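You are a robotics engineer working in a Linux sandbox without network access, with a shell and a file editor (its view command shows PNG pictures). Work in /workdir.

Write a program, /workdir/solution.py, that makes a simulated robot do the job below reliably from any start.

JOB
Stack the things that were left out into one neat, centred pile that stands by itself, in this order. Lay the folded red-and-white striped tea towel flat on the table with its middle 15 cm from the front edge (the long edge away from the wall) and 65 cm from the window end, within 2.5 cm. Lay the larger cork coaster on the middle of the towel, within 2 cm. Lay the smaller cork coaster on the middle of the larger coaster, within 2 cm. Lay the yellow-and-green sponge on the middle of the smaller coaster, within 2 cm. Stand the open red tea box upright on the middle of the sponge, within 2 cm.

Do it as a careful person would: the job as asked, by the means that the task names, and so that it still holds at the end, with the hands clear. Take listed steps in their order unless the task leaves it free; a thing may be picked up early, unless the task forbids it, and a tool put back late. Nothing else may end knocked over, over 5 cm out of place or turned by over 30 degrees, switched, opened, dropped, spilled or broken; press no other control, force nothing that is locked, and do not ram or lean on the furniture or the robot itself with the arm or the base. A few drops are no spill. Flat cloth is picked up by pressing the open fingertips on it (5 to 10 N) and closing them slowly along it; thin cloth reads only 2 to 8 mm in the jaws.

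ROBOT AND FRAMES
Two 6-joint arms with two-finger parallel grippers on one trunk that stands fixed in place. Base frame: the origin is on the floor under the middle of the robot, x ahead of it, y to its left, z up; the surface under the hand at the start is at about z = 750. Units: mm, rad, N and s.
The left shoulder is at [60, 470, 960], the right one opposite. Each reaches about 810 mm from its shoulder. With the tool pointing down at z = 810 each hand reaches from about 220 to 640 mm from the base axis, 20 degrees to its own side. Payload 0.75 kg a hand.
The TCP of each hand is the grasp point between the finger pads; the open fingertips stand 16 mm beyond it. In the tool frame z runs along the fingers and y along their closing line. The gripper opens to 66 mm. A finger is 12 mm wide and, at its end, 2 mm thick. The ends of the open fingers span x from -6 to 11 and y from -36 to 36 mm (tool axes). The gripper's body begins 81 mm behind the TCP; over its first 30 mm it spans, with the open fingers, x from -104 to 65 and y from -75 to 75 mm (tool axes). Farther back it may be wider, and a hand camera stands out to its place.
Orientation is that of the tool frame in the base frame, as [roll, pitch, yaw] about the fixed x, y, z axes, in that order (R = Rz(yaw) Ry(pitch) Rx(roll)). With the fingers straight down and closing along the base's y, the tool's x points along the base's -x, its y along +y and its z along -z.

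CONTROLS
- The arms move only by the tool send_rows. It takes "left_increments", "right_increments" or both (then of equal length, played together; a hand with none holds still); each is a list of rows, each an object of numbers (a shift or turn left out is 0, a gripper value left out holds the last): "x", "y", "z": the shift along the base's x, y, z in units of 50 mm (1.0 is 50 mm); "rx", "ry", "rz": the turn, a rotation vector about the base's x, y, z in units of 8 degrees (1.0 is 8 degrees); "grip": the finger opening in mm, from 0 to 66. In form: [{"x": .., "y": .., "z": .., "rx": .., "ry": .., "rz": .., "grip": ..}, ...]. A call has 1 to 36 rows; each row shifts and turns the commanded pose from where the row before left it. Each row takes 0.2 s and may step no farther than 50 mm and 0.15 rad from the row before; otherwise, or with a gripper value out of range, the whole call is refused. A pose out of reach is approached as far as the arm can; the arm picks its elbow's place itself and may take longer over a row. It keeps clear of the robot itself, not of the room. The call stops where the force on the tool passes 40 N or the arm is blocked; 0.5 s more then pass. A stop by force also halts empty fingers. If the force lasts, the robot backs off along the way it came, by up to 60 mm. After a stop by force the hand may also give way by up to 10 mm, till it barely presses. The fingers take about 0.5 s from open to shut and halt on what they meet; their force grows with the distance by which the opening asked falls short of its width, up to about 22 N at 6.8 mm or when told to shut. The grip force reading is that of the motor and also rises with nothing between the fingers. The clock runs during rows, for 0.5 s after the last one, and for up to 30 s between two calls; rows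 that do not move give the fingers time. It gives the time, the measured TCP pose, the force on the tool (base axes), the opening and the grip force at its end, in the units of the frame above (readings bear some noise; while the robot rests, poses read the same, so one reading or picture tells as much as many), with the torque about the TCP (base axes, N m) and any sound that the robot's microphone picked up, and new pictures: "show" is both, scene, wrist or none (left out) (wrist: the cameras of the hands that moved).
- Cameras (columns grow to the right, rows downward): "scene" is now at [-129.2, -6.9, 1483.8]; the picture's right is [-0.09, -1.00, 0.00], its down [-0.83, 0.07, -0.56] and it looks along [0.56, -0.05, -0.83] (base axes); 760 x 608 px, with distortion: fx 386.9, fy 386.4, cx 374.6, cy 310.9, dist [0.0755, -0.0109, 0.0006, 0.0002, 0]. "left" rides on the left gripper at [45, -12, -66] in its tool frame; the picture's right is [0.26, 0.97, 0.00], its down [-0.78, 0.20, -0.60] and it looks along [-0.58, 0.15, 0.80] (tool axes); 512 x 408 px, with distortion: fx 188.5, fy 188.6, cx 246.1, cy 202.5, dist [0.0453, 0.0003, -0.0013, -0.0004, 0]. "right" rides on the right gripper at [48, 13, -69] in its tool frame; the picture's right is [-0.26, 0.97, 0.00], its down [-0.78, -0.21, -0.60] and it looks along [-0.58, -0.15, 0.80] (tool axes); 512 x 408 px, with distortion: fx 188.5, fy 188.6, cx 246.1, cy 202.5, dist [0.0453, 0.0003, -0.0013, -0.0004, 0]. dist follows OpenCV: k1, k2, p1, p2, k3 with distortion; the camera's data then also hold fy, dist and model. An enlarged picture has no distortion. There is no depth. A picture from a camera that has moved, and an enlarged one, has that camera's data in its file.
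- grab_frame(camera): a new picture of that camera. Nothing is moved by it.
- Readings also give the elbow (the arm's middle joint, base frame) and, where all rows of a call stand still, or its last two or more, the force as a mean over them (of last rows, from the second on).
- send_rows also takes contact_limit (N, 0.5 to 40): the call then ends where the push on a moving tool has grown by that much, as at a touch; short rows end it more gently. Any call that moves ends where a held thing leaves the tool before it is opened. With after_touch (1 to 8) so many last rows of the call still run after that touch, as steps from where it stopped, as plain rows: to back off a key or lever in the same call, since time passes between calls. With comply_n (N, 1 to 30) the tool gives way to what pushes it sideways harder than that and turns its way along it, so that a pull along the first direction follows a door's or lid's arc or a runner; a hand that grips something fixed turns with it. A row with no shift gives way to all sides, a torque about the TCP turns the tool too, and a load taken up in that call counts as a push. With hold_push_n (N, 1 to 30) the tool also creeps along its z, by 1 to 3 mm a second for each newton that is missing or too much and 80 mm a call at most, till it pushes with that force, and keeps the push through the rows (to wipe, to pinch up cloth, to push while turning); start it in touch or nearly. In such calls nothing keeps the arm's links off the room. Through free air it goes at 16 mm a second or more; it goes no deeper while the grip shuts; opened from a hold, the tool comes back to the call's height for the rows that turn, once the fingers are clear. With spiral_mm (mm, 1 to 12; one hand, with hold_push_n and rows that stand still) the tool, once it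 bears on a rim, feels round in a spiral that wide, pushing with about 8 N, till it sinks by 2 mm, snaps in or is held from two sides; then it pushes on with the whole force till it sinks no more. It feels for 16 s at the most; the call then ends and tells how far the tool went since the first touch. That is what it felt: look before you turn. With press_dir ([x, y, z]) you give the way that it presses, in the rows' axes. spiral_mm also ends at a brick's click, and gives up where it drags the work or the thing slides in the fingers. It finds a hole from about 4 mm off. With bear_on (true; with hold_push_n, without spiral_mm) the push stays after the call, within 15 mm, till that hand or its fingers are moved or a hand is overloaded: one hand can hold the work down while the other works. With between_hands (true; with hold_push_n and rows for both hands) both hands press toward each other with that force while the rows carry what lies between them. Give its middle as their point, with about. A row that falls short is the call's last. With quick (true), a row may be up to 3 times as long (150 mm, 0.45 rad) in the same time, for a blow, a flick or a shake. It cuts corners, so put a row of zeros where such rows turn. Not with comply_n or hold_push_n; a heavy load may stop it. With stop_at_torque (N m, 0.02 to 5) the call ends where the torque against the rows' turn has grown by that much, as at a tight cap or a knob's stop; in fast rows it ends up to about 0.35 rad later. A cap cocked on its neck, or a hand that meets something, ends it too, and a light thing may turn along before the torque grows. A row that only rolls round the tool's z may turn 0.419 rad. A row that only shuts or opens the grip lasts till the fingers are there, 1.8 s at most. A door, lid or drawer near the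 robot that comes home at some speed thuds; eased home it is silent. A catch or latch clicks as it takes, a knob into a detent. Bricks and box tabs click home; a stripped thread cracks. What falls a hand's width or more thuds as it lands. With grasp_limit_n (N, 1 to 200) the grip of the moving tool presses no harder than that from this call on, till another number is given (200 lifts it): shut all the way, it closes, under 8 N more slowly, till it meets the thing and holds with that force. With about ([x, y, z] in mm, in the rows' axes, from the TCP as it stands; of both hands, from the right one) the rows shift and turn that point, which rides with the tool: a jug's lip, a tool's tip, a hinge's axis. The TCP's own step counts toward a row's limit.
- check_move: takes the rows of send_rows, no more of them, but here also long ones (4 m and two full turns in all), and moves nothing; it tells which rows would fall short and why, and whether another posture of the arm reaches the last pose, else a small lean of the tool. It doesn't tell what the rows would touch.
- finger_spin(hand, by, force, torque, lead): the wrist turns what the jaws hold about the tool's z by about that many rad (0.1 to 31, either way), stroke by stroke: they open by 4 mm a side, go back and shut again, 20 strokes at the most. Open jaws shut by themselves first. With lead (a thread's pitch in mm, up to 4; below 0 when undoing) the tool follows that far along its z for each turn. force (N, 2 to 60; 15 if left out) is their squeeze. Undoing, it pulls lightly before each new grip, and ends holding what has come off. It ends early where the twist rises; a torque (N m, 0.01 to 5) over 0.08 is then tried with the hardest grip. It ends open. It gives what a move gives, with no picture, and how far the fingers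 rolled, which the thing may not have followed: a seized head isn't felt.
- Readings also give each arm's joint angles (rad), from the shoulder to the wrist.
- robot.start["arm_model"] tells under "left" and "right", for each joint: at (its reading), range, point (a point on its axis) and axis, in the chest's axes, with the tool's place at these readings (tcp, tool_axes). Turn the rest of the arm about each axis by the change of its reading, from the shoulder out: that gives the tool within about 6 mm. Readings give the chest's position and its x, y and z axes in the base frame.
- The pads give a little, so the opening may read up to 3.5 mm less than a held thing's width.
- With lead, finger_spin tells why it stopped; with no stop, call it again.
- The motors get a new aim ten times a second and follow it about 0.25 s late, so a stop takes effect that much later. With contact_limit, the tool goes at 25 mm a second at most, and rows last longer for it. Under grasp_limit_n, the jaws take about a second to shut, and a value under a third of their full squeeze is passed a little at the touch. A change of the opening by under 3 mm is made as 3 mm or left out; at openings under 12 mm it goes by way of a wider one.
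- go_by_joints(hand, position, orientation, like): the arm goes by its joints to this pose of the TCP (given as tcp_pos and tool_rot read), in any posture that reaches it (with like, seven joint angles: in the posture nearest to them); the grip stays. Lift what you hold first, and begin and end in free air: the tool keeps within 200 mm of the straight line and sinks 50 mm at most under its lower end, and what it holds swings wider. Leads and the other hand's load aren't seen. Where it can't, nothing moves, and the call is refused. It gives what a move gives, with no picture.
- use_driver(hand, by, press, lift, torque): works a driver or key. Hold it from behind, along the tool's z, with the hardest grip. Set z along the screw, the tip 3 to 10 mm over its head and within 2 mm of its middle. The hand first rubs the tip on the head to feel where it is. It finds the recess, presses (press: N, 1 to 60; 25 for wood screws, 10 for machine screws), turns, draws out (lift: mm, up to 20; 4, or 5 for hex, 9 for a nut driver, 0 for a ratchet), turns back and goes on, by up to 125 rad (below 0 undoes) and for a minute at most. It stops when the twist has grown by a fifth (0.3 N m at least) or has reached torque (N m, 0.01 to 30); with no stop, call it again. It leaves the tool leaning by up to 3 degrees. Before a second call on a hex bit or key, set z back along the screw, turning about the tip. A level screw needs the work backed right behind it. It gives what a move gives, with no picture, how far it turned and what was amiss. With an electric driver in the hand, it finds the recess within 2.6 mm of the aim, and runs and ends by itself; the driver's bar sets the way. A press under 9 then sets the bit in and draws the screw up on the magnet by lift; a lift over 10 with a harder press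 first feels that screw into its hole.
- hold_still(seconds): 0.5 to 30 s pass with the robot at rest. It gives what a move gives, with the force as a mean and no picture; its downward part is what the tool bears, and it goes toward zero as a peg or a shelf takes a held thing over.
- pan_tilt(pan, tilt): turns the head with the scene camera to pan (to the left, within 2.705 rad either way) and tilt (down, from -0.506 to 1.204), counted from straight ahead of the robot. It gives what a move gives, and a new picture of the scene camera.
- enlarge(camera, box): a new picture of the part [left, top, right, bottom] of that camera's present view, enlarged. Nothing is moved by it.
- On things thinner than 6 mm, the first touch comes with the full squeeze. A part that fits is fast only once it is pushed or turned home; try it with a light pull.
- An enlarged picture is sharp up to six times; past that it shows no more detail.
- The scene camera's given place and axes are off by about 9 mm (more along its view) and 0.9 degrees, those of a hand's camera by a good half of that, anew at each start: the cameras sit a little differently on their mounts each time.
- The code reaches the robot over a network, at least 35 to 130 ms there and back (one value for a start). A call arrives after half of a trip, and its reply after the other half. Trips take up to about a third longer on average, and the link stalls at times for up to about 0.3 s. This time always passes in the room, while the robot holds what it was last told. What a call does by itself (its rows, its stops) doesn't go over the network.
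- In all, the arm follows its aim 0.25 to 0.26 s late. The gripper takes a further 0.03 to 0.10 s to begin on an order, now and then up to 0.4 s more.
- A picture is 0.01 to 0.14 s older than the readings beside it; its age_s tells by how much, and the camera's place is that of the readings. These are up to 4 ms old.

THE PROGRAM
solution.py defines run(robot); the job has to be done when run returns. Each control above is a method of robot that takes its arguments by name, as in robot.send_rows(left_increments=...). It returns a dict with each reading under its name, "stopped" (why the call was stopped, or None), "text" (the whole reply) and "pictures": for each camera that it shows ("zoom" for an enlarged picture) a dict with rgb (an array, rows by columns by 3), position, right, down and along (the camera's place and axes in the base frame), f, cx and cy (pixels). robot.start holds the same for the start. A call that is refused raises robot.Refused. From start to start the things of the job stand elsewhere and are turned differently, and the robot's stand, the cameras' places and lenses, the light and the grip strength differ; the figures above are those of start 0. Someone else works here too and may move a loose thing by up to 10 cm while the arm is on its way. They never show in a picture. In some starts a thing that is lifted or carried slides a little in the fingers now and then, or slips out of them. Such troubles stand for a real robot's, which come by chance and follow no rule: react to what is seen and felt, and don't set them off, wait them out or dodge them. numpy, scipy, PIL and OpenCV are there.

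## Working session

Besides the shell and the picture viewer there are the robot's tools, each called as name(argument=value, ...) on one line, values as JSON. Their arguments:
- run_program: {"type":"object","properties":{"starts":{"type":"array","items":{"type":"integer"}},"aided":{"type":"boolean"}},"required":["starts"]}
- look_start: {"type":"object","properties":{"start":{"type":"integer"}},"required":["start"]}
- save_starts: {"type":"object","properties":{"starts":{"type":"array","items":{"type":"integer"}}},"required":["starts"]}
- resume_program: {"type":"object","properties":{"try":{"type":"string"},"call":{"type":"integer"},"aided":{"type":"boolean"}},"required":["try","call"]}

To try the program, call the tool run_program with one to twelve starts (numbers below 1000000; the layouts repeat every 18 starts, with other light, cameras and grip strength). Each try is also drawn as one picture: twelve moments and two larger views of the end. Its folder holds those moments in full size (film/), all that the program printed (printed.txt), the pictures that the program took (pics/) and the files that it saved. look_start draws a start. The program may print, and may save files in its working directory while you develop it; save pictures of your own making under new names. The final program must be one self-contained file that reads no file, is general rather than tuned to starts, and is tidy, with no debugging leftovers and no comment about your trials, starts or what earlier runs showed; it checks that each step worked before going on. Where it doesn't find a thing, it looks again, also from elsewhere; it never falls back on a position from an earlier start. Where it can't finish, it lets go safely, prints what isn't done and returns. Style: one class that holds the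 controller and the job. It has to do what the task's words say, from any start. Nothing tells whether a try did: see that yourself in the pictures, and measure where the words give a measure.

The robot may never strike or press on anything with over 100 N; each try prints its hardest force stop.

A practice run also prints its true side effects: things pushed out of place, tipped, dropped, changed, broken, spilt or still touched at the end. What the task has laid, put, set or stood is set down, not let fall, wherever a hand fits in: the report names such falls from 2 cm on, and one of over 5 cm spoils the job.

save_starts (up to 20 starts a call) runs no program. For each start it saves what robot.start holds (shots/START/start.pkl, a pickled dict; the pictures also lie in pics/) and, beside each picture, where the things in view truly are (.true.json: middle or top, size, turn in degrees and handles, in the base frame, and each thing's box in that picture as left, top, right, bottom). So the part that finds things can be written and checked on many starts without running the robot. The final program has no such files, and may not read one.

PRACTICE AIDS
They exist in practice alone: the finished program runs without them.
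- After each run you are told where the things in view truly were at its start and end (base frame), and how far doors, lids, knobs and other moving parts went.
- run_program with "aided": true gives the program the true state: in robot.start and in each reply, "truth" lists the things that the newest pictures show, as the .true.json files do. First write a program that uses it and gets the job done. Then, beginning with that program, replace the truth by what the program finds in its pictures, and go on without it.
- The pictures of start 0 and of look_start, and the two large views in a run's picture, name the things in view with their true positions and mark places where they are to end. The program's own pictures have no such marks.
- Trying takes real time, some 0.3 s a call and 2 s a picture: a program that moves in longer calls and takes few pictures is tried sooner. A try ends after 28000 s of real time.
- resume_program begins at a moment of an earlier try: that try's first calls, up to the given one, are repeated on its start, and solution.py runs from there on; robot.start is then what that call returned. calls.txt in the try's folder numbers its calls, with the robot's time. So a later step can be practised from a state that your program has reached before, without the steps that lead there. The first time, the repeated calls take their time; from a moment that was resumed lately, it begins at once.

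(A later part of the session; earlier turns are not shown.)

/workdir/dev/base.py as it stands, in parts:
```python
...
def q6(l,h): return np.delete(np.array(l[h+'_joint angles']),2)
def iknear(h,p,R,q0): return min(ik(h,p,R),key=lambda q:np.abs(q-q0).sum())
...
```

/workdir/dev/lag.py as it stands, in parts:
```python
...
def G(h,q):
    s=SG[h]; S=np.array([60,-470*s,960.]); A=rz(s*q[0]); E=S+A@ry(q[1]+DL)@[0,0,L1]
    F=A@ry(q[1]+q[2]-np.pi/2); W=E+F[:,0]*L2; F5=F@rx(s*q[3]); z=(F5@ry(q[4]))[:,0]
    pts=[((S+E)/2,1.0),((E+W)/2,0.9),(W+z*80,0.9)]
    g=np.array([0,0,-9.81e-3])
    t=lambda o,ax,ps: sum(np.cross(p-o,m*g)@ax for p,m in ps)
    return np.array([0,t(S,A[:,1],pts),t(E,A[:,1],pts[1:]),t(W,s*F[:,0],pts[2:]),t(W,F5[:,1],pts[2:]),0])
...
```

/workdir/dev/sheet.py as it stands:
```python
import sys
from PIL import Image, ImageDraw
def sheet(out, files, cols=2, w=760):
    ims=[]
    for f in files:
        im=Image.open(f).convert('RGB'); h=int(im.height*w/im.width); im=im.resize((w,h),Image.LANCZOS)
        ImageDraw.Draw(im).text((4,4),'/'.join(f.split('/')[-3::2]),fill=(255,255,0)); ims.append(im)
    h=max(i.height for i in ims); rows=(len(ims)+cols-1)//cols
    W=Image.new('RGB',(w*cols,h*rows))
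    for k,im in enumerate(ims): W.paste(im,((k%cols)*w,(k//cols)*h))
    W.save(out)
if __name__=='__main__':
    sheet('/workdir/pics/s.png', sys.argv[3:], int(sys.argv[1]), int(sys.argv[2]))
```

```bash
cd /workdir; python3 - <<'EOF'
import sys,glob; sys.path.insert(0,'dev')
from lag import *
from scipy.optimize import least_squares
np.set_printoptions(precision=3)
rows=[]
for f in sorted(glob.glob('runs/008*/log.pkl')):
    L=pickle.load(open(f,'rb'))
    for h in('left','right'):
        first=True
        for a,l in zip(L,L[1:]):
            if l['tag']=='hold'+h: first=False
            if l['tag']!=h or first: continue
            q=q6(l,h); qc=iknear(h,*l['cmd'][h],q); rows.append((np.degrees(q-q6(a,h)),np.degrees(qc-q),G(h,q),np.degrees(q)))
dq,e,g,q=map(np.array,zip(*rows))
for j in range(6):
    for s in(1,-1):
        m=(dq[:,j]*s>0.6)&(np.abs(dq[:,j])<25)
        for X,nm in((np.c_[np.ones(m.sum())],'c'),(np.c_[np.ones(m.sum()),g[m,j]],'cG'),(np.c_[np.ones(m.sum()),g[m,j],dq[m,j]],'cG dq'),(np.c_[np.ones(m.sum()),g[m,1],dq[m,j]],'cG1 dq')):
            if j in(0,3,5) and nm!='c': continue
            r=least_squares(lambda w:X@w-e[m,j],np.zeros(X.shape[1]),loss='soft_l1',f_scale=0.15)
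            print(j,s,nm,r.x,round(1.48*np.median(np.abs(r.fun)),2),m.sum())
EOF
```

```text
0 1 c [0.144] 0.1 71
0 -1 c [-0.183] 0.08 80
1 1 c [-0.147] 0.3 79
1 1 cG [ 0.531 -0.093] 0.15 79
1 1 cG dq [ 0.534 -0.093 -0.   ] 0.15 79
1 1 cG1 dq [ 0.534 -0.093 -0.   ] 0.15 79
1 -1 c [-2.055] 0.63 94
1 -1 cG [-0.721 -0.237] 0.16 94
1 -1 cG dq [-0.769 -0.233 -0.005] 0.15 94
1 -1 cG1 dq [-0.769 -0.233 -0.005] 0.15 94
2 1 c [0.148] 0.16 95
2 1 cG [ 0.475 -0.082] 0.15 95
2 1 cG dq [ 0.581 -0.128  0.012] 0.15 95
2 1 cG1 dq [ 0.153 -0.013  0.013] 0.16 95
2 -1 c [-0.907] 0.18 80
2 -1 cG [-0.041 -0.213] 0.17 80
2 -1 cG dq [ 0.05  -0.253 -0.008] 0.15 80
2 -1 cG1 dq [-0.843 -0.016 -0.005] 0.16 80
3 1 c [-0.031] 0.41 35
3 -1 c [-0.354] 0.44 65
4 1 c [0.128] 0.14 68
4 1 cG [ 0.133 -0.018] 0.14 68
4 1 cG dq [ 0.16  -0.008 -0.005] 0.16 68
4 1 cG1 dq [ 0.341 -0.029 -0.005] 0.16 68
4 -1 c [-0.376] 0.16 94
4 -1 cG [-0.36  -0.078] 0.17 94
4 -1 cG dq [-0.326 -0.086  0.007] 0.15 94
4 -1 cG1 dq [-0.451  0.012  0.   ] 0.17 94
5 1 c [0.324] 0.25 91
5 -1 c [-0.061] 0.21 82
```

```bash
cd /workdir; cat > dev/core.py <<'EOF'
import numpy as np, pickle, cv2
from scipy.spatial.transform import Rotation
np.set_printoptions(precision=1, suppress=True, linewidth=200)
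D=np.radians
UP=np.array([0.,0,1])
SIDE={'left':-1,'right':1}
UPPER_ARM,UPPER_BEND,FOREARM,HAND=305.85,0.19595,300.,199.7
TOOL_AXES=np.array([[0,0,1],[0,1,0],[-1,0,0.]])
LIMITS=np.array([[-3.0,3.0],[-1.78,1.19],[0.4,3.05],[-3.0,3.0],[-1.8,2.15],[-3.0,3.0]])
def turn(v): return cv2.Rodrigues(np.asarray(v,float))[0]
def turn_of(R): return Rotation.from_matrix(R).as_rotvec()
def rx(a): c,s=np.cos(a),np.sin(a); return np.array([[1,0,0],[0,c,-s],[0,s,c]])
def ry(a): c,s=np.cos(a),np.sin(a); return np.array([[c,0,s],[0,1,0],[-s,0,c]])
def rz(a): c,s=np.cos(a),np.sin(a); return np.array([[c,-s,0],[s,c,0],[0,0,1]])
def tool(az,pitch,roll=0.): return rz(az)@ry(pitch)@rx(roll)@TOOL_AXES
class Core:
    def __init__(self,robot):
        self.robot=robot; self.now=dict(robot.start); self.log=[]; self.truth=robot.start.get('truth')
        self.aim={h:self.pose(h) for h in SIDE}; self.trim={h:np.zeros((2,6)) for h in SIDE}
        self.scene=robot.start['pictures']['scene']; self.pics=[]
    def pose(self,h): return np.array(self.now[h+'_tcp_pos'],float),Rotation.from_euler('xyz',self.now[h+'_tool_rot']).as_matrix()
    def joints(self,h): return np.delete(self.now[h+'_joint angles'],2)
    def call(self,name,tag='',**kw):
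        r=getattr(self.robot,name)(**kw); self.now.update(r)
        if r.get('pictures'):
            self.truth=r.get('truth')
            for c,p in r['pictures'].items():
                self.pics.append(dict(p,cam=kw.get('camera',c),tag=tag,truth=self.truth,state={k:v for k,v in self.now.items() if k not in('pictures','text','truth','arm_model')}))
        if r.get('stopped'): print('  STOP',r['stopped'])
        return r
    def chain(self,h,q):
        s=SIDE[h]; S=np.array([60,-470*s,960.]); A=rz(s*q[0]); E=S+A@ry(q[1]+UPPER_BEND)[:,2]*UPPER_ARM
        F=A@ry(q[1]+q[2]-np.pi/2); W=E+F[:,0]*FOREARM; R=F@rx(s*q[3])@ry(q[4])@rx(s*q[5])@TOOL_AXES
        return S,E,W,R
    def fk(self,h,q):
        _,_,W,R=self.chain(h,q); return W+HAND*R[:,2],R
    def ik(self,h,p,R,near):
        s=SIDE[h]; w=p-HAND*R[:,2]-[60,-470*s,960.]; yaw=np.arctan2(w[1],w[0]); d=np.linalg.norm(w)
        if not 60<d<UPPER_ARM+FOREARM-.2: return None
        el=np.arcsin(w[2]/d); a=np.arccos((UPPER_ARM**2+d*d-FOREARM**2)/(2*UPPER_ARM*d)); b=np.arccos((FOREARM**2+d*d-UPPER_ARM**2)/(2*FOREARM*d))
        lean=np.pi/2-el-a-UPPER_BEND; dip=b-el; G=(rz(yaw)@ry(dip)).T@R@TOOL_AXES.T
        out=[np.array([s*yaw,lean,dip-lean+np.pi/2,s*np.arctan2(k*G[1,0],-k*G[2,0]),k*np.arccos(np.clip(G[0,0],-1,1)),s*np.arctan2(k*G[0,1],k*G[0,2])]) for k in(1,-1)]
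        return min(out,key=lambda q:abs(q[3]-near[3]))
    def lags(self,h,q):
        S,E,W,R=self.chain(h,q); out=np.array([np.cos(SIDE[h]*q[0]),np.sin(SIDE[h]*q[0]),0])
        load=9.81e-3*((E-S)/2+.9*((E+W)/2-S)+.9*(W+80*R[:,2]-S))@out
        return D([[.15,.53-.093*load,.15,.2,.13,.2],[-.18,-.72-.237*load,-.9,-.2,-.38,-.2]])+self.trim[h]
    def rows(self,h,poses):
        out=[]; p0,R0=self.aim[h]
        for p,R in poses:
            d,w=p-p0,turn_of(R@R0.T); n=int(max(np.linalg.norm(d)/48,np.linalg.norm(w)/.145))+1
            out+=[dict(zip(('x','y','z','rx','ry','rz'),map(float,np.r_[d/50,w/D(8)]/n))) for _ in range(n)]; p0,R0=p,R
        return out
    def move(self,h,p=None,R=None,grip=None,step=20,n=None,free=True,hold=1,**kw):
        p0,R0=self.pose(h); q=self.ik(h,p0,R0,self.joints(h)); q0=q
        p=p0 if p is None else np.array(p,float); R=R0 if R is None else R; w=turn_of(R@R0.T)
        n=n or int(max(np.linalg.norm(p-p0)/step,np.linalg.norm(w)/.1))+1
        lag=self.ik(h,*self.aim[h],q)-q; poses=[]; way=np.zeros(6); mark=q.copy()
        for i in range(1,n+1):
            qn=self.ik(h,p0+(p-p0)*i/n,turn(w*i/n)@R0,q); lg=self.lags(h,qn)
            moved=np.abs(qn-mark)>D(.06); way=np.where(moved,np.sign(qn-mark),way); mark=np.where(moved,qn,mark)
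            new=np.where(way>0,lg[0],np.where(way<0,lg[1],lag))
            if i==1 and np.abs(new-lag).max()>D(.8): poses.append(self.fk(h,q+new))
            lag=new; q=qn; poses.append(self.fk(h,q+lag))
        rows=self.rows(h,poses)
        if grip is not None:
            g0=self.now[h+'_opening']
            for i,r in enumerate(rows): r['grip']=float(np.clip(g0+(grip-g0)*(i+1)/len(rows),0,66))
        rows+=[{}]*hold
        for i in range(0,len(rows),36):
            r=self.call('send_rows',**{h+'_increments':rows[i:i+36]},**kw)
            if r['stopped']: self.aim[h]=self.pose(h); return r
        self.aim[h]=poses[-1]
        if free:
            miss=q-self.ik(h,*self.pose(h),q); miss[[3,5]]*=abs(np.sin(q[4]))
            self.trim[h]=np.clip(self.trim[h]+.8*miss*np.array([way>0,way<0]),-D(.8),D(.8))
        return r
    def settle(self,h,p,R,tol=1.5,**kw):
        self.move(h,p,R,**kw); errs=[]
        for _ in range(4):
            e=np.linalg.norm(self.pose(h)[0]-p); errs.append(round(e,1))
            if e<tol: break
            self.move(h,p,R)
        print('   settle',errs,end=' '); self.say(h,p)
    def jump(self,h,p,R,flip=0.):
        p=np.array(p,float); q=self.ik(h,p,R,[0,0,0,flip,0,0]); lg=self.lags(h,q); qc=q+np.where(q>self.joints(h),lg[0],lg[1]); pc,Rc=self.fk(h,qc)
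        r=self.call('go_by_joints',hand=h,position=pc.tolist(),orientation=Rotation.from_matrix(Rc).as_euler('xyz').tolist(),like=np.insert(qc,2,0).tolist())
        self.aim[h]=(pc,Rc); self.say(h,p)
    def grip(self,h,g,n=6,hold=2,**kw):
        g0=self.now[h+'_opening']
        r=self.call('send_rows',**{h+'_increments':[{'grip':float(np.clip(g0+(g-g0)*(i+1)/n,0,66))} for i in range(n)]+[{}]*hold},**kw); self.say(h); return r
    def say(self,h,p=None):
        a=self.pose(h)[0]
        print(h[0],'at',a,'' if p is None else a-p,'F',self.now[h+'_wrist_force'],'op',self.now[h+'_opening'],self.now[h+'_grasp_force'],np.degrees(self.joints(h)).round().astype(int))
    def thing(self,name,near=None):
        c=[t for t in self.truth if t['name']==name]
        return None if not c else c[0] if near is None else min(c,key=lambda t:np.linalg.norm(np.array(t['centre'][:2])-near[:2]))
    def tell(self,name,near=None):
        t=self.thing(name,near); print('     >',name,t and [t.get(k) for k in('centre','yaw','tilt','foot_top_z','corners') if k in t])
    def zoom(self,p,w=170,tag=''):
        c=self.scene; d=np.array(p)-c['position']; x,y=d@c['right']/(d@c['along']),d@c['down']/(d@c['along']); k=1+c['dist'][0]*(x*x+y*y)
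        u,v=np.clip(c['cx']+c['f']*x*k,w/2,760-w/2),np.clip(c['cy']+c['f']*y*k,w*.4,608-w*.4)
        return self.call('enlarge',tag,camera='scene',box=[int(u-w/2),int(v-w*.4),int(u+w/2),int(v+w*.4)])
    def snap(self,c,tag=''): return self.call('grab_frame',tag,camera=c)
    def save(self): pickle.dump(self.pics,open('pics.pkl','wb'))
EOF
cat > solution.py <<'EOF'
import sys; sys.path.insert(0,'/workdir/dev')
from core import *
TIP=np.array([2.5,0,16])
def run(robot):
    b=Core(robot)
    try: job(b)
    finally: b.save()
def job(b):
    x0=b.thing('table')['top'][0]-380; goal=np.array([x0+150,50.,767])
    def park(h): b.jump(h,[320,-430*SIDE[h],1070],tool(0,D(90)))
    park('right'); park('left'); b.snap('scene','survey'); h='left'
    c=np.array(b.thing('folded tea towel')['centre']); sp=np.array(b.thing('sponge')['centre']); bx=np.array(b.thing('tea box')['centre'])
    co=[np.array(b.thing('coaster',np.array([x0+300,y]))['centre']) for y in(-100,70)]
    b.zoom(c,tag='towel')
    R=tool(D(-40),D(90)); b.move(h,[c[0],c[1],920],R,step=30); b.snap(h,'towel'); b.move(h,[c[0],c[1],790],R); b.say(h)
    b.call('send_rows',left_increments=[{}]*6,hold_push_n=6); b.say(h)
    d=goal-b.pose(h)[0]
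    b.call('send_rows',left_increments=[{'x':d[0]/50/20,'y':d[1]/50/20}]*20+[{}]*2,hold_push_n=6); b.say(h)
    b.aim[h]=(b.aim[h][0]+[d[0],d[1],0],b.aim[h][1]); b.aim[h][0][2]=b.pose(h)[0][2]-18
    b.move(h,b.pose(h)[0]+[0,0,150],free=False); b.say(h); b.snap(h,'towel'); b.tell('folded tea towel')
    top=767
    for k,c in enumerate(co):
        az=D((-66,-45)[k]); R=tool(az,D(20),D(-90)); u=np.array([np.cos(az),np.sin(az),0])
        p=c-u*41+[0,0,1]-R@TIP
        b.jump(h,p-u*60+[0,0,90],R)
        b.settle(h,p-u*50,R,tol=3); b.snap(h,'coaster50')
        b.settle(h,p-u*18,R,step=10); b.snap(h,'coaster18')
        b.settle(h,p,R,step=6); b.snap(h,'coaster0'); b.zoom(c)
        b.grip(h,0,n=14); b.zoom(c); b.tell('coaster',c)
        b.move(h,p+[0,0,50]-u*10,R,step=8); b.say(h); b.snap(h,'held'); b.zoom(c); b.tell('coaster',c)
        az=D(-50); R=tool(az,D(24),D(-90)); u=np.array([np.cos(az),np.sin(az),0])
        p=np.array([goal[0],goal[1],top+3])+u*44-R[:,2]*91-R@TIP
        b.move(h,p+[0,0,70],R,step=15); b.snap(h,'place70'); b.settle(h,p+[0,0,15],R,step=10); b.snap(h,'place15'); b.zoom(goal); b.tell('coaster',goal)
        b.move(h,p,R,step=5,free=False); b.say(h,p); b.zoom(goal); b.tell('coaster',goal)
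        b.move(h,p+u*6,R,grip=60,n=15,free=False); b.say(h); b.snap(h,'opened'); b.zoom(goal); b.tell('coaster',goal)
        b.move(h,p-u*25+[0,0,3],R,step=5,free=False); b.say(h); b.zoom(goal); b.tell('coaster',goal)
        b.move(h,p-u*40+[0,0,150],R,grip=66); top+=6
    for pitch in range(90,50,-2):
        az=np.arctan2(sp[1]-470,sp[0]-60); R=turn(np.array([np.sin(az),-np.cos(az),0])*D(90-pitch))@tool(D(-90),D(90)); p=sp+[0,0,-8]-R@TIP
        q=b.ik(h,p+[0,0,40],R,np.zeros(6))
        if q is not None and q[2]>D(35): break
    print('pitch',pitch)
    b.jump(h,p-R[:,2]*130,R); b.snap(h,'sponge130'); b.settle(h,p-R[:,2]*60,R); b.snap(h,'sponge60'); b.settle(h,p-R[:,2]*34,R,step=8); b.snap(h,'sponge34')
    b.move(h,p,R,step=5,free=False); b.say(h,p); b.snap(h,'sponge0'); b.zoom(sp); b.tell('sponge')
    b.grip(h,0,n=1,hold=6,grasp_limit_n=5); b.move(h,p-R[:,2]*110,R,step=10); b.say(h); b.snap(h,'held'); b.zoom(sp); b.tell('sponge')
    p=p-sp+[goal[0],goal[1],779+16]
    b.move(h,p+[0,0,90],R); b.settle(h,p+[0,0,20],R); b.snap(h,'place20'); b.move(h,p,R,step=4,free=False); b.zoom(goal); b.tell('sponge')
    b.grip(h,66); b.move(h,p-R[:,2]*120,R,step=8); park(h); b.zoom(goal,tag='pile'); b.tell('sponge')
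    h='right'; R=tool(D(90),D(90)); p=np.array([bx[0]-28,bx[1],828-22])-R@TIP
    b.zoom(bx,tag='box')
    b.jump(h,p+[0,0,140],R); b.snap(h,'box140'); b.settle(h,p+[0,0,70],R,grip=34); b.snap(h,'box70'); b.settle(h,p+[0,0,35],R); b.snap(h,'box35')
    b.move(h,p,R,step=6,free=False); b.say(h,p); b.snap(h,'box0'); b.grip(h,0,n=1,hold=7,grasp_limit_n=10); b.zoom(bx); b.tell('tea box')
    b.move(h,p+[0,0,110],R,step=10); b.say(h,p); b.snap(h,'held'); b.zoom(bx+[0,0,100]); b.tell('tea box')
    p=p-bx+[goal[0],goal[1],811+39]
    b.move(h,p+[0,0,50],R,step=15); b.settle(h,p+[0,0,15],R); b.snap(h,'place15'); b.zoom(goal+[0,0,70]); b.tell('tea box'); b.move(h,p-[0,0,2],R,step=4,free=False)
    b.grip(h,30); b.move(h,p+[0,0,100],R,step=8); park(h); b.zoom(goal+[0,0,60],tag='pile'); b.tell('tea box'); b.tell('sponge')
EOF
```

```text
(no output)
```

run_program(starts=[1], aided=true)

```text
start 1: the program crashed; ended at 150 s after 118 calls; force stops 0; side effects: sponge tipped; tea is still touched; picture: runs/009_start1/film.png
truly, at the start (base frame, mm): folded tea towel middle [327.0, 249.0, 758.0], turned -161.0 degrees; table top [630.0, 150.0, 750.0], turned -90.0 degrees; coaster middle [550.0, -100.0, 848.0], turned -90.0 degrees; coaster middle [600.0, 70.0, 853.0], turned -90.0 degrees; sponge middle [517.0, 289.0, 766.0]; tea box middle [394.0, -282.0, 789.0], turned -90.0 degrees; milk jug middle [618.0, 70.0, 800.0], turned 0.0 degrees; mug middle [560.0, -82.0, 797.0], turned 90.0 degrees; mug middle [570.0, 445.0, 797.0], turned 110.0 degrees
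truly, at the end (base frame, mm): folded tea towel middle [402.0, 55.0, 758.0], turned -159.0 degrees; table top [630.0, 150.0, 750.0], turned -90.0 degrees; coaster middle [385.0, 53.0, 770.0], turned -80.0 degrees; coaster middle [526.0, 22.0, 763.0], turned -116.0 degrees; sponge middle [406.0, 57.0, 805.0]; tea box middle [399.0, -280.0, 901.0], turned -90.0 degrees; blue ice cream ball middle [613.0, -220.0, 779.0], turned -10.0 degrees; mug middle [562.0, -83.0, 797.0], turned 85.0 degrees; green ice cream ball middle [628.0, -233.0, 767.0], turned 150.0 degrees; green ice cream ball middle [631.0, -188.0, 779.0], turned -50.0 degrees; blue ice cream ball middle [630.0, -208.0, 767.0], turned 110.0 degrees; green ice cream ball middle [649.0, -245.0, 767.0], turned -50.0 degrees; small bowl middle [650.0, -220.0, 773.0], turned -90.0 degrees; green ice cream ball middle [650.0, -220.0, 767.0], turned -90.0 degrees; green ice cream ball middle [668.0, -252.0, 779.0], turned -170.0 degrees; green ice cream ball middle [650.0, -195.0, 767.0], turned 70.0 degrees
  0.3 -0.2] F [-0.3, 0.1, 5.9] op 40.7 3.6 [ 51  47  63   0  71 -39]
     > sponge [[400.0, 52.0, 800.0], [[432.0, 8.0, 802.0], [434.0, 96.0, 801.0], [368.0, 95.0, 801.0], [366.0, 10.0, 803.0]]]
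l at [398.6  49.3 799.2]  F [-9.3, 12.3, 2.5] op 66.0 0.1 [ 51  49  64   0  68 -39]
l at [ 322.2  429.3 1070. ] [ 2.2 -0.7  0. ] F [12.2, -2.9, 4.9] op 66.0 0.0 [  9 -18 107   0  90   9]
     > sponge [[406.0, 57.0, 805.0], [[423.0, 11.0, 785.0], [421.0, 104.0, 787.0], [390.0, 104.0, 824.0], [392.0, 10.0, 823.0]]]
r at [ 366.8 -278.9  962.8] [0.8 0.6 0.8] F [-11.8, -6.8, -2.2] op 66.0 0.1 [ 32   3 105   0  72 -58]
   settle [np.float64(2.0), np.float64(1.3)] r at [ 365.4 -279.6  890.8] [-0.6 -0.1 -1.2] F [-10.2, -5.9, 0.4] op 33.7 0.2 [ 32   9 113   0  58 -58]
   settle [np.float64(2.3), np.float64(0.9)] r at [ 366.4 -280.   856.4] [ 0.4 -0.5 -0.6] F [2.5, 1.2, 6.0] op 33.7 0.1 [ 32  12 115   0  52 -58]
r at [ 365.7 -280.   822.5] [-0.3 -0.5  0.5] F [-1.2, -1.0, 4.5] op 33.7 0.0 [ 32  17 117   0  46 -58]
r at [ 364.8 -281.3  820.5]  F [2.0, 2.3, 7.1] op 2.7 11.9 [ 32  17 117   0  46 -58]
     > tea box [[396.0, -282.0, 789.0], -89.0, 0, [750.0, 828.0]]
r at [ 365.9 -279.   932.3] [ -0.1   0.5 110.3] F [0.4, 0.4, -10.7] op 2.7 11.4 [ 32   5 109   0  66 -58]
     > tea box [[399.0, -280.0, 901.0], -90.0, 1, [861.0, 940.0]]
Traceback (most recent call last):
  File "solution.py", line 6, in run
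    try: job(b)
         ~~~^^^
  File "solution.py", line 55, in job
    b.move(h,p+[0,0,50],R,step=15); b.settle(h,p+[0,0,15],R); b.snap(h,'place15'); b.zoom(goal+[0,0,70]); b.tell('tea box'); b.move(h,p-[0,0,2],R,step=4,free=False)
    ~~~~~~^^^^^^^^^^^^^^^^^^^^^^^^
  File "/workdir/dev/core.py", line 60, in move
    qn=self.ik(h,p0+(p-p0)*i/n,turn(w*i/n)@R0,q); lg=self.lags(h,qn)
                                                     ~~~~~~~~~^^^^^^
  File "/workdir/dev/core.py", line 45, in lags
    S,E,W,R=self.chain(h,q); out=np.array([np.cos(SIDE[h]*q[0]),np.sin(SIDE[h]*q[0]),0])
            ~~~~~~~~~~^^^^^
  File "/workdir/dev/core.py", line 32, in chain
    s=SIDE[h]; S=np.array([60,-470*s,960.]); A=rz(s*q[0]); E=S+A@ry(q[1]+UPPER_BEND)[:,2]*UPPER_ARM
                                                    ~^^^
TypeError: 'NoneType' object is not subscriptable
```

```bash
cd /workdir/runs; cd $(ls | tail -1); head -c 5500 printed.txt | cut -c1-150; cd pics; python3 /workdir/dev/sheet.py 5 320 $(ls *zoom.png)
```

```text
r at [ 321.1 -429.8 1069.3] [ 1.1  0.2 -0.7] F [12.7, 2.7, 6.9] op 66.0 0.0 [  9 -18 107   0  91   9]
l at [ 320.2  429.7 1069.9] [ 0.2 -0.3 -0.1] F [11.1, -3.2, 4.0] op 66.0 0.0 [  9 -18 107   0  91   8]
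l at [328.1 247.3 789.7]  F [1.7, -2.7, 5.7] op 66.0 0.0 [ 40  20 121   0  39  -1]
l at [328.4 247.3 779.9]  F [-1.0, 1.3, 16.2] op 65.9 0.0 [ 40  21 121   0  37  -1]
l at [401.2  54.  779.1]  F [-13.5, 18.8, 11.5] op 65.6 0.1 [51 50 66  0 64 10]
l at [400.7  49.5 945.6]  F [0.4, -0.3, -8.5] op 66.0 0.0 [51 41 50  0 89 10]
     > folded tea towel [[401.0, 57.0, 758.0], -160.0, 0, [750.0, 767.0]]
l at [507.7   9.2 945.1] [2.6 2.2 0.6] F [13.1, -12.5, -8.3] op 66.0 0.0 [ 38  34  89 -69 -27 146]
   settle [np.float64(5.1), np.float64(2.5)] l at [510.9  -0.4 854.8] [1.7 1.7 0.3] F [-10.8, 9.1, 5.6] op 66.0 0.2 [ 39  46  86 -54 -32 130]
   settle [np.float64(1.1)] l at [522.8 -30.6 854. ] [ 0.6  0.7 -0.5] F [-12.8, 12.3, 5.6] op 66.0 0.1 [ 41  50  77 -58 -28 136]
   settle [np.float64(1.5)] l at [530.5 -48.9 854.4] [ 1.  -1.1 -0.1] F [-12.5, 13.0, 7.1] op 66.0 0.1 [ 41  54  71 -63 -26 142]
l at [531.6 -52.4 861.2]  F [-3.5, 3.8, 7.1] op 9.0 26.6 [ 41  54  70 -63 -26 143]
     > coaster [[550.0, -103.0, 850.0], -93.0, 4, [842.0, 858.0]]
l at [527.8 -38.4 904.2]  F [14.0, -13.0, -10.6] op 5.1 16.7 [ 41  46  74 -70 -25 149]
     > coaster [[548.0, -85.0, 881.0], -93.0, 22, [856.0, 905.0]]
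   settle [np.float64(3.2), np.float64(0.8)] l at [367.9  92.2 828.8] [ 0.5 -0.6  0.3] F [-8.0, 6.1, 6.2] op 5.1 16.8 [ 51  30 130   1 -46  90]
     > coaster [[386.0, 47.0, 802.0], -82.0, 26, [772.0, 833.0]]
l at [368.8  92.9 815.3] [1.4 0.1 1.8] F [-4.2, 7.2, 8.9] op 5.2 17.3 [ 51  32 129   1 -48  89]
     > coaster [[387.0, 47.0, 789.0], -81.0, 25, [760.0, 818.0]]
l at [372.5  88.9 813.9]  F [-6.0, 8.3, 6.6] op 60.5 0.0 [ 51  33 128   2 -47  89]
     > coaster [[385.0, 52.0, 776.0], -81.0, 8, [764.0, 789.0]]
l at [352.7 113.1 817.1]  F [7.4, -6.3, -12.8] op 60.5 0.1 [ 51  30 135   2 -52  89]
     > coaster [[385.0, 52.0, 770.0], -80.0, 0, [767.0, 773.0]]
l at [519.5 154.  951. ] [-0.2  0.2  1.5] F [-11.6, 6.4, 2.7] op 63.5 0.0 [ 29  19 114 -35 -27 116]
   settle [np.float64(3.2), np.float64(1.4)] l at [527.7 147.3 858.6] [ 0.9  0.6 -0.9] F [-7.5, 5.2, 6.2] op 63.5 0.1 [ 30  34 112 -24 -38 104]
   settle [np.float64(2.0), np.float64(0.4)] l at [549.1 124.1 859.3] [-0.3 -0.  -0.2] F [-10.2, 8.6, 6.1] op 63.5 0.2 [ 31  37 104 -25 -34 106]
   settle [np.float64(3.1), np.float64(2.5), np.float64(1.6), np.float64(4.6)] l at [562.2 110.9 861.1] [ 0.1 -0.5  1.6] F [2.0, -1.2, 4.7] op 63.5 0.
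l at [562.4 108.7 865.8]  F [-2.9, 2.0, 4.5] op 9.2 26.7 [ 32  39 100 -26 -32 109]
     > coaster [[600.0, 69.0, 855.0], -91.0, 3, [848.0, 862.0]]
l at [554.5 119.6 906.3]  F [11.5, -9.0, -9.4] op 4.9 27.0 [ 31  32 103 -30 -27 113]
     > coaster [[592.0, 83.0, 880.0], -93.0, 23, [851.0, 909.0]]
   settle [np.float64(1.4)] l at [366.1  92.1 834.4] [-1.3 -0.7 -0.1] F [-5.1, 6.8, 8.5] op 4.9 26.5 [ 51  28 130   1 -44  90]
     > coaster [[394.0, 51.0, 806.0], -102.0, 26, [773.0, 840.0]]
l at [367.9  92.3 820.3] [ 0.5 -0.5  0.8] F [-3.7, 3.5, 9.1] op 4.9 27.1 [ 51  32 130   2 -48  90]
     > coaster [[396.0, 50.0, 794.0], -101.0, 24, [762.0, 826.0]]
l at [370.8  89.2 818.5]  F [-5.5, 7.3, 4.9] op 60.1 0.1 [ 51  32 129   1 -46  89]
     > coaster [[400.0, 47.0, 779.0], -100.0, 5, [769.0, 788.0]]
l at [353.3 110.  825.9]  F [5.1, -7.1, -11.4] op 60.1 0.1 [ 51  29 135   2 -51  89]
     > coaster [[401.0, 45.0, 776.0], -99.0, 0, [773.0, 779.0]]
pitch 90
l at [519.2 287.  902.2] [ 2.2  0.5 -1.8] F [-18.9, 6.9, -2.1] op 66.0 0.0 [ 22  31  75   0  74 -67]
   settle [np.float64(4.1), np.float64(3.4), np.float64(1.9), np.float64(2.1)] l at [516.8 287.5 832.5] [-0.2  1.  -1.5] F [-13.5, 5.6, 1.9] op 66.0 0
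   settle [np.float64(5.2), np.float64(2.3), np.float64(1.4)] l at [516.9 285.9 806.7] [-0.1 -0.6 -1.3] F [6.0, -2.9, -6.6] op 66.0 0.1 [ 22  39  82  
l at [518.3 285.6 778.8] [ 1.3 -0.9  4.8] F [-2.2, 0.3, 8.5] op 66.0 0.1 [ 22  41  82   0  56 -68]
     > sponge [[515.0, 289.0, 769.0], [[546.0, 244.0, 764.0], [547.0, 334.0, 762.0], [483.0, 333.0, 777.0], [482.0, 246.0, 778.0]]]
l at [516.3 285.1 775.6]  F [-8.9, 3.1, 6.6] op 52.2 3.5 [ 22  42  82   0  56 -68]
l at [518.9 287.5 882. ]  F [-0.5, -0.8, -8.1] op 40.7 3.3 [ 22  32  77   0  71 -68]
     > sponge [[515.0, 292.0, 862.0], [[547.0, 248.0, 868.0], [548.0, 336.0, 866.0], [483.0, 336.0, 857.0], [482.0, 248.0, 858.0]]]
   settle [np.float64(10.7), np.float64(3.3), np.float64(1.6), np.float64(0.7)] l at [400.6  47.8 822.8] [ 0.6  0.3 -0.2] F [-0.3, 0.1, 5.9] op 40.7 3
     > sponge [[400.0, 52.0, 800.0], [[432.0, 8.0, 802.0], [434.0, 96.0, 801.0], [368.0, 95.0, 801.0], [366.0, 10.0, 803.0]]]
l at [398.6  49.3 799.2]  F [-9.3, 12.3, 2.5] op 66.0 0.1 [ 51  49  64   0  68 -39]
l at [ 322.2  429.3 1070. ] [ 2.2 -0.7  0. ] F [12.2, -2.9, 4.9] op 66.0 0.0 [  9 -18 107   0  90   9]
     > sponge [[406.0, 57.0, 805.0], [[423.0, 11.0, 785.0], [421.0, 104.0, 787.0], [390.0, 104.0, 824.0], [392.0, 10.0, 823.0]]]
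r at [ 366.8 -278.9  962.8] [0.8 0.6 0.8] F [-11.8, -6.8, -2.2] op 66.0 0.1 [ 32   3 105   0  72 -58]
   settle [np.float64(2.0), np.float64(1.3)] r at [ 365.4 -279.6  890.8] [-0.6 -0.1 -1.2] F [-10.2, -5.9, 0.4] op 33.7 0.2 [ 32   9 113   0  58 -58]
   settle [np.float64(2.3), np.float64(0.9)] r at [ 366.
```

View /workdir/pics/s.png

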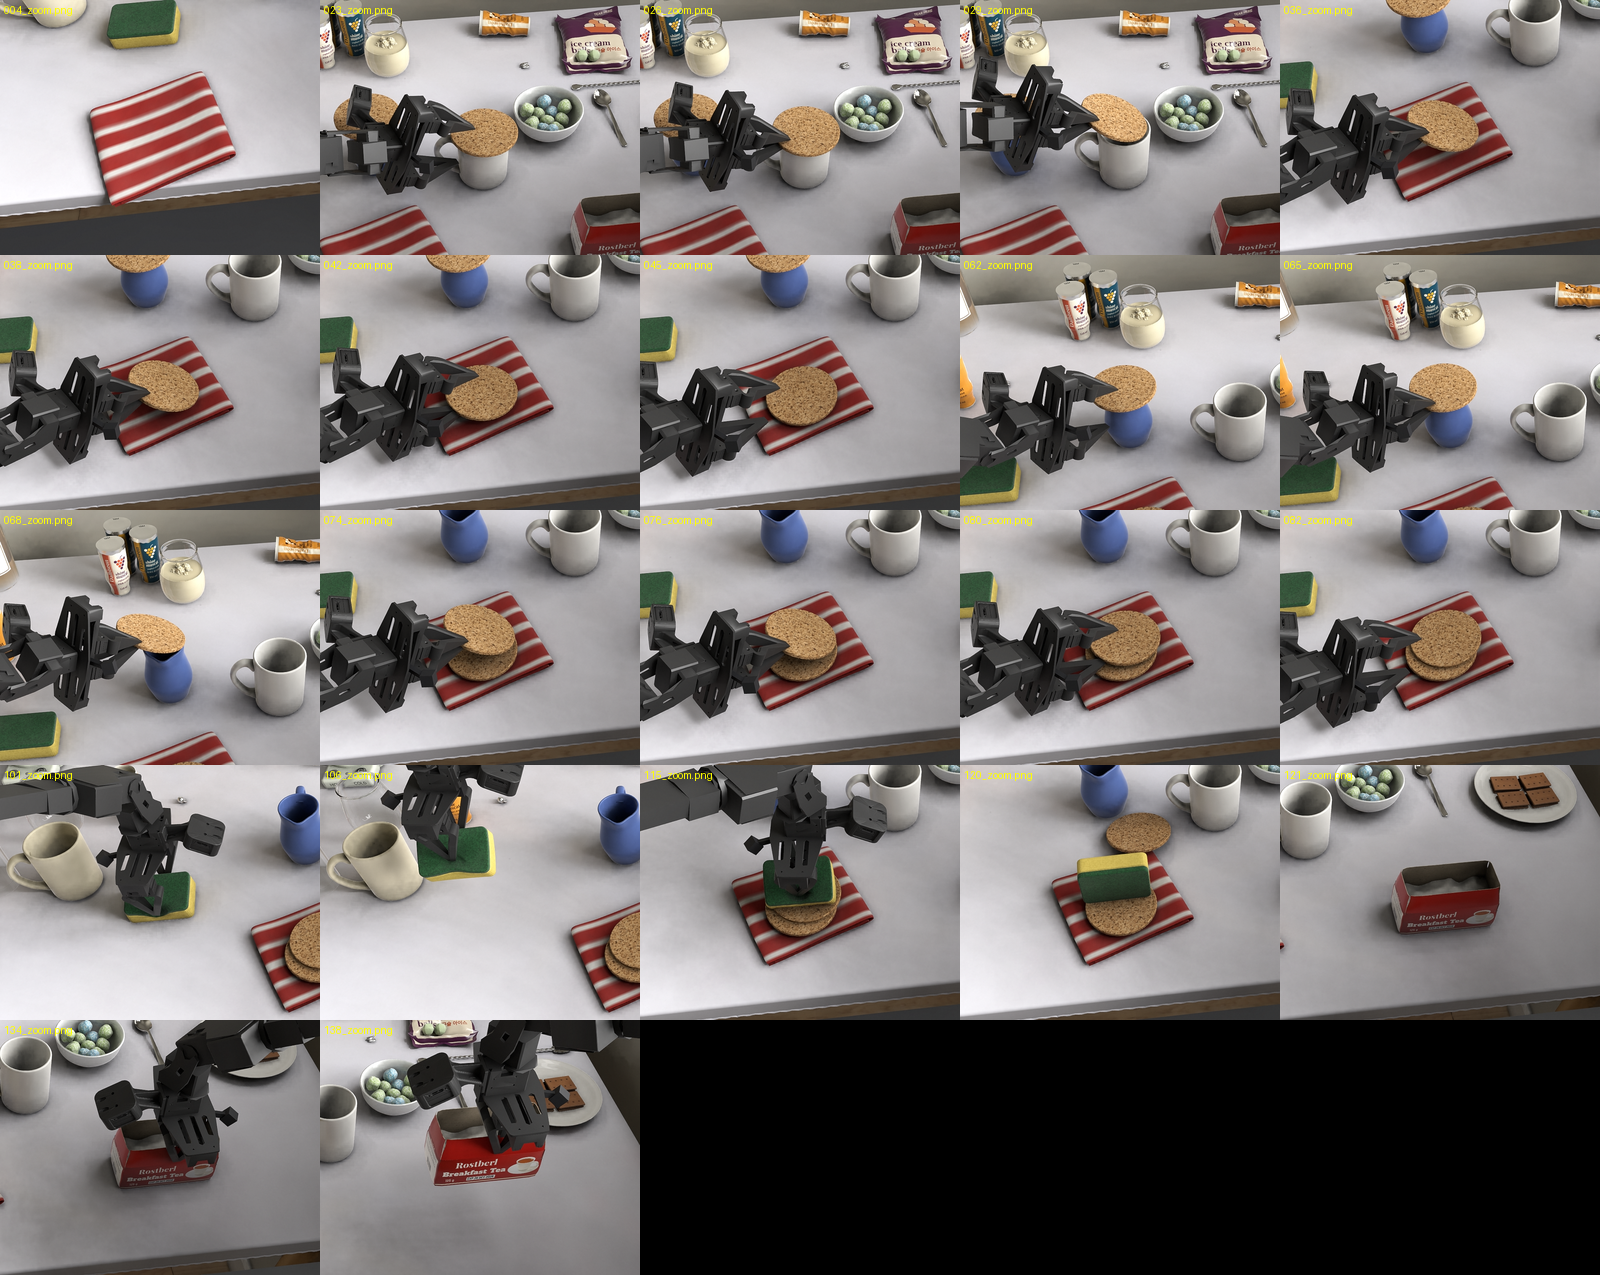

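```bash
cd /workdir
cd runs/009_start1/pics; ls *_left.png *_right.png| tr '\n' ' '; python3 /workdir/dev/sheet.py 4 380 $(ls *_left.png | tail -6) $(ls *_left.png | sed -n '4,5p')
```

```text
000_left.png 000_right.png 006_left.png 013_left.png 018_left.png 020_left.png 022_left.png 028_left.png 032_left.png 035_left.png 041_left.png 051_left.png 054_left.png 061_left.png 067_left.png 071_left.png 073_left.png 079_left.png 086_left.png 093_left.png 097_left.png 100_left.png 105_left.png 113_left.png 123_right.png 126_right.png 130_right.png 132_right.png 137_right.png 
```

View /workdir/pics/s.png

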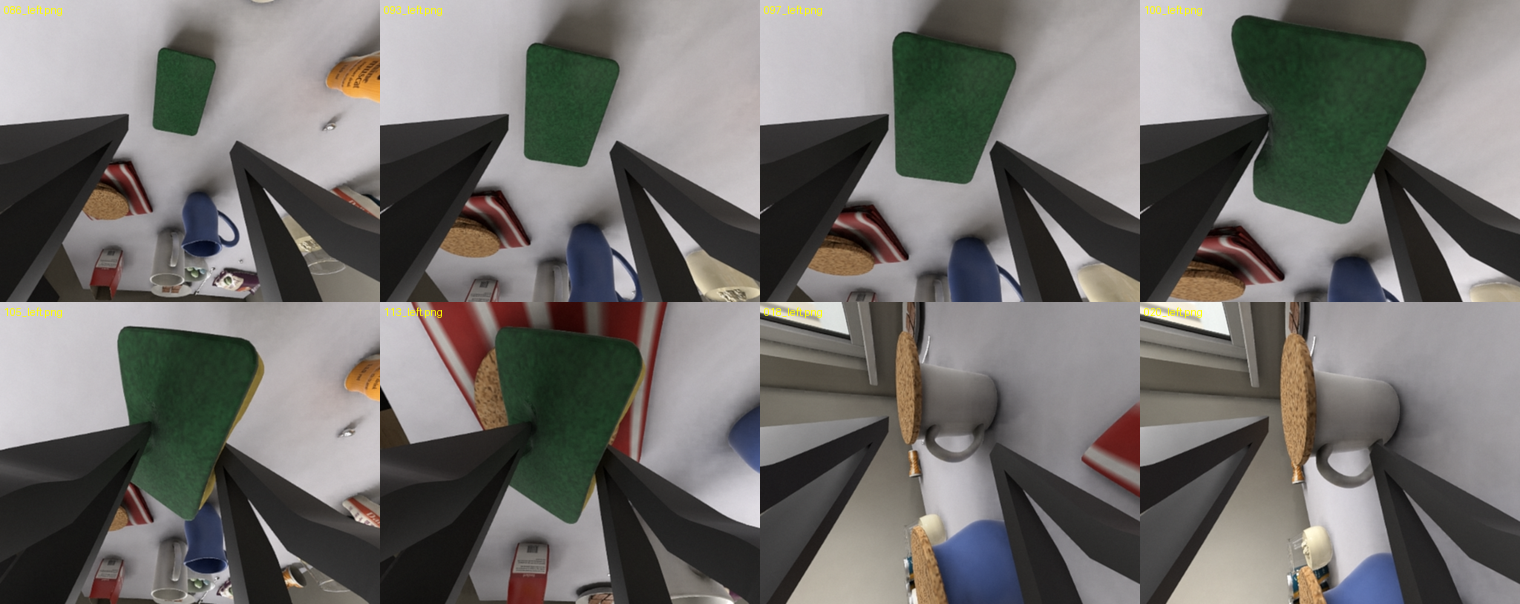

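```bash
cd /workdir; python3 - <<'EOF'
from PIL import Image
W=Image.new('RGB',(1500,1000))
for k,(f,box) in enumerate((('runs/009_start1/pics/093_left.png',(90,130,390,260)),('runs/009_start1/pics/126_right.png',(100,130,400,260)))):
    im=Image.open(f).crop(box).resize((1050,455),Image.BICUBIC).point(lambda v:255*(v/255)**.6); W.paste(im,(0,k*460))
for k,n in enumerate(('123','130','137')):
    W.paste(Image.open(f'runs/009_start1/pics/{n}_right.png').resize((418,333)),(1070,k*333))
W.save('pics/s.png')
EOF
```

```text
(no output)
```

View /workdir/pics/s.png

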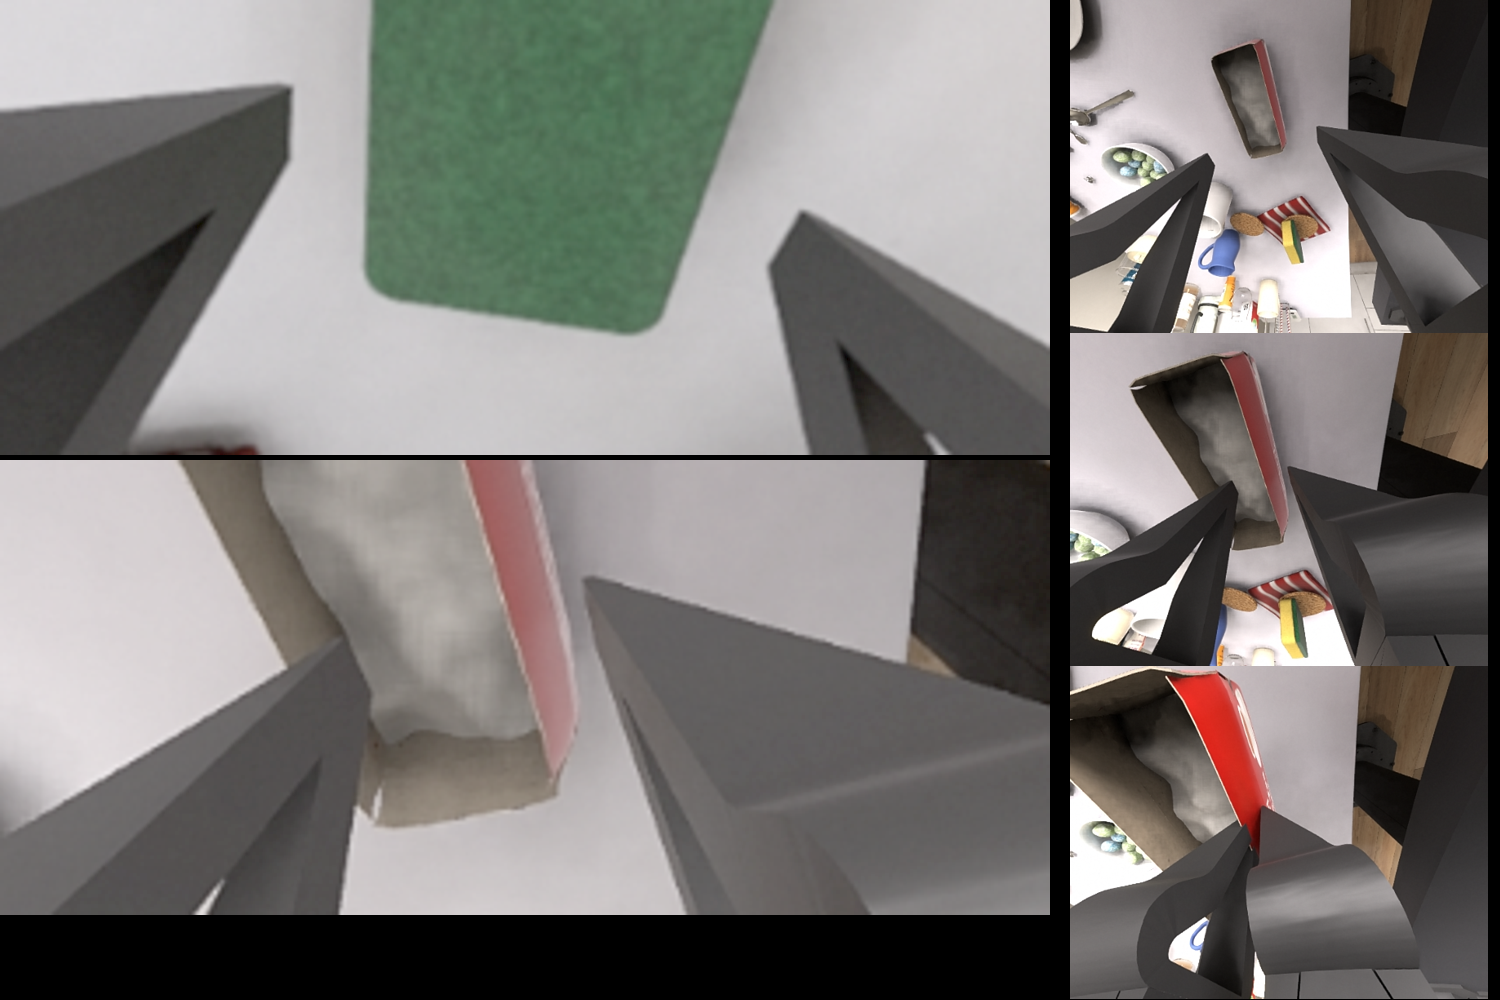

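```bash
cd /workdir
cat > solution.py <<'EOF'
import sys; sys.path.insert(0,'/workdir/dev')
from core import *
TIP=np.array([2.5,0,16])
def run(robot):
    b=Core(robot); b.say=lambda *a:None
    try: job(b)
    finally: b.save()
def job(b):
    x0=b.thing('table')['top'][0]-380
    def park(h): b.jump(h,[320,-430*SIDE[h],1070],tool(0,D(90)))
    park('right'); park('left'); b.snap('scene','start'); b.scene=b.call('pan_tilt','survey',pan=-0.1,tilt=0.85)['pictures']['scene']; h='left'
    c=np.array(b.thing('folded tea towel')['centre']); sp=np.array(b.thing('sponge')['centre']); bx=np.array(b.thing('tea box')['centre'])
    co=[np.array([x0+300,-100,848.]),np.array([x0+350,70,853.])]
    b.zoom(c,150,tag='towel'); b.zoom((co[0]+co[1])/2,170,tag='coasters'); b.zoom(sp,130,tag='sponge'); b.zoom(bx,130,tag='box')
    R=tool(D(-90),D(90)); b.jump(h,[c[0],c[1],930],R); b.snap(h,'towel')
    b.move(h,[x0+130,40,860],R); b.snap(h,'finger'); b.grip(h,30,n=2); b.snap(h,'finger'); b.grip(h,66,n=2); b.move(h,[x0+130,60,960],R)
    for k,c in enumerate(co):
        az=D((-62,-45)[k]); R=tool(az,D(20),D(-90)); u=np.array([np.cos(az),np.sin(az),0])
        p=c-u*41+[0,0,1]-R@TIP
        b.jump(h,p-u*60+[0,0,100],R)
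        b.move(h,p-u*50+[0,0,45],R); b.snap(h,'coasterA')
        b.move(h,p-u*25+[0,0,5],R,step=10); b.snap(h,'coasterB')
        b.move(h,p-u*60+[0,0,10],R); b.move(h,p-u*60+[0,0,120],R)
    best=None
    for a in range(0,26,5):
      for e in range(0,25,2):
        R=ry(-D(e))@rx(-D(a))@tool(D(-90),D(90)); p=sp+[0,0,-8]-R@TIP
        q=b.ik(h,p+[0,0,110],R,np.zeros(6))
        if q is not None and q[2]>D(32) and (best is None or a+3*e<best[0]): best=(a+3*e,R,p,a,e)
    _,R,p,a,e=best; print('lean',a,e)
    b.jump(h,p+[0,0,110],R); b.snap(h,'spongeA'); b.move(h,p+[0,0,40],R); b.snap(h,'spongeB'); b.move(h,p+[0,0,110],R); park(h)
    h='right'; R=tool(D(90),D(65),D(180)); p=np.array([bx[0]+28,bx[1],828-22])-R@TIP
    b.jump(h,p+[0,0,120],R); b.snap(h,'boxA'); b.move(h,p+[0,0,45],R); b.snap(h,'boxB');  b.grip(h,30,n=2); b.snap(h,'finger'); b.move(h,p+[0,0,150],R)
EOF
```

```text
(no output)
```

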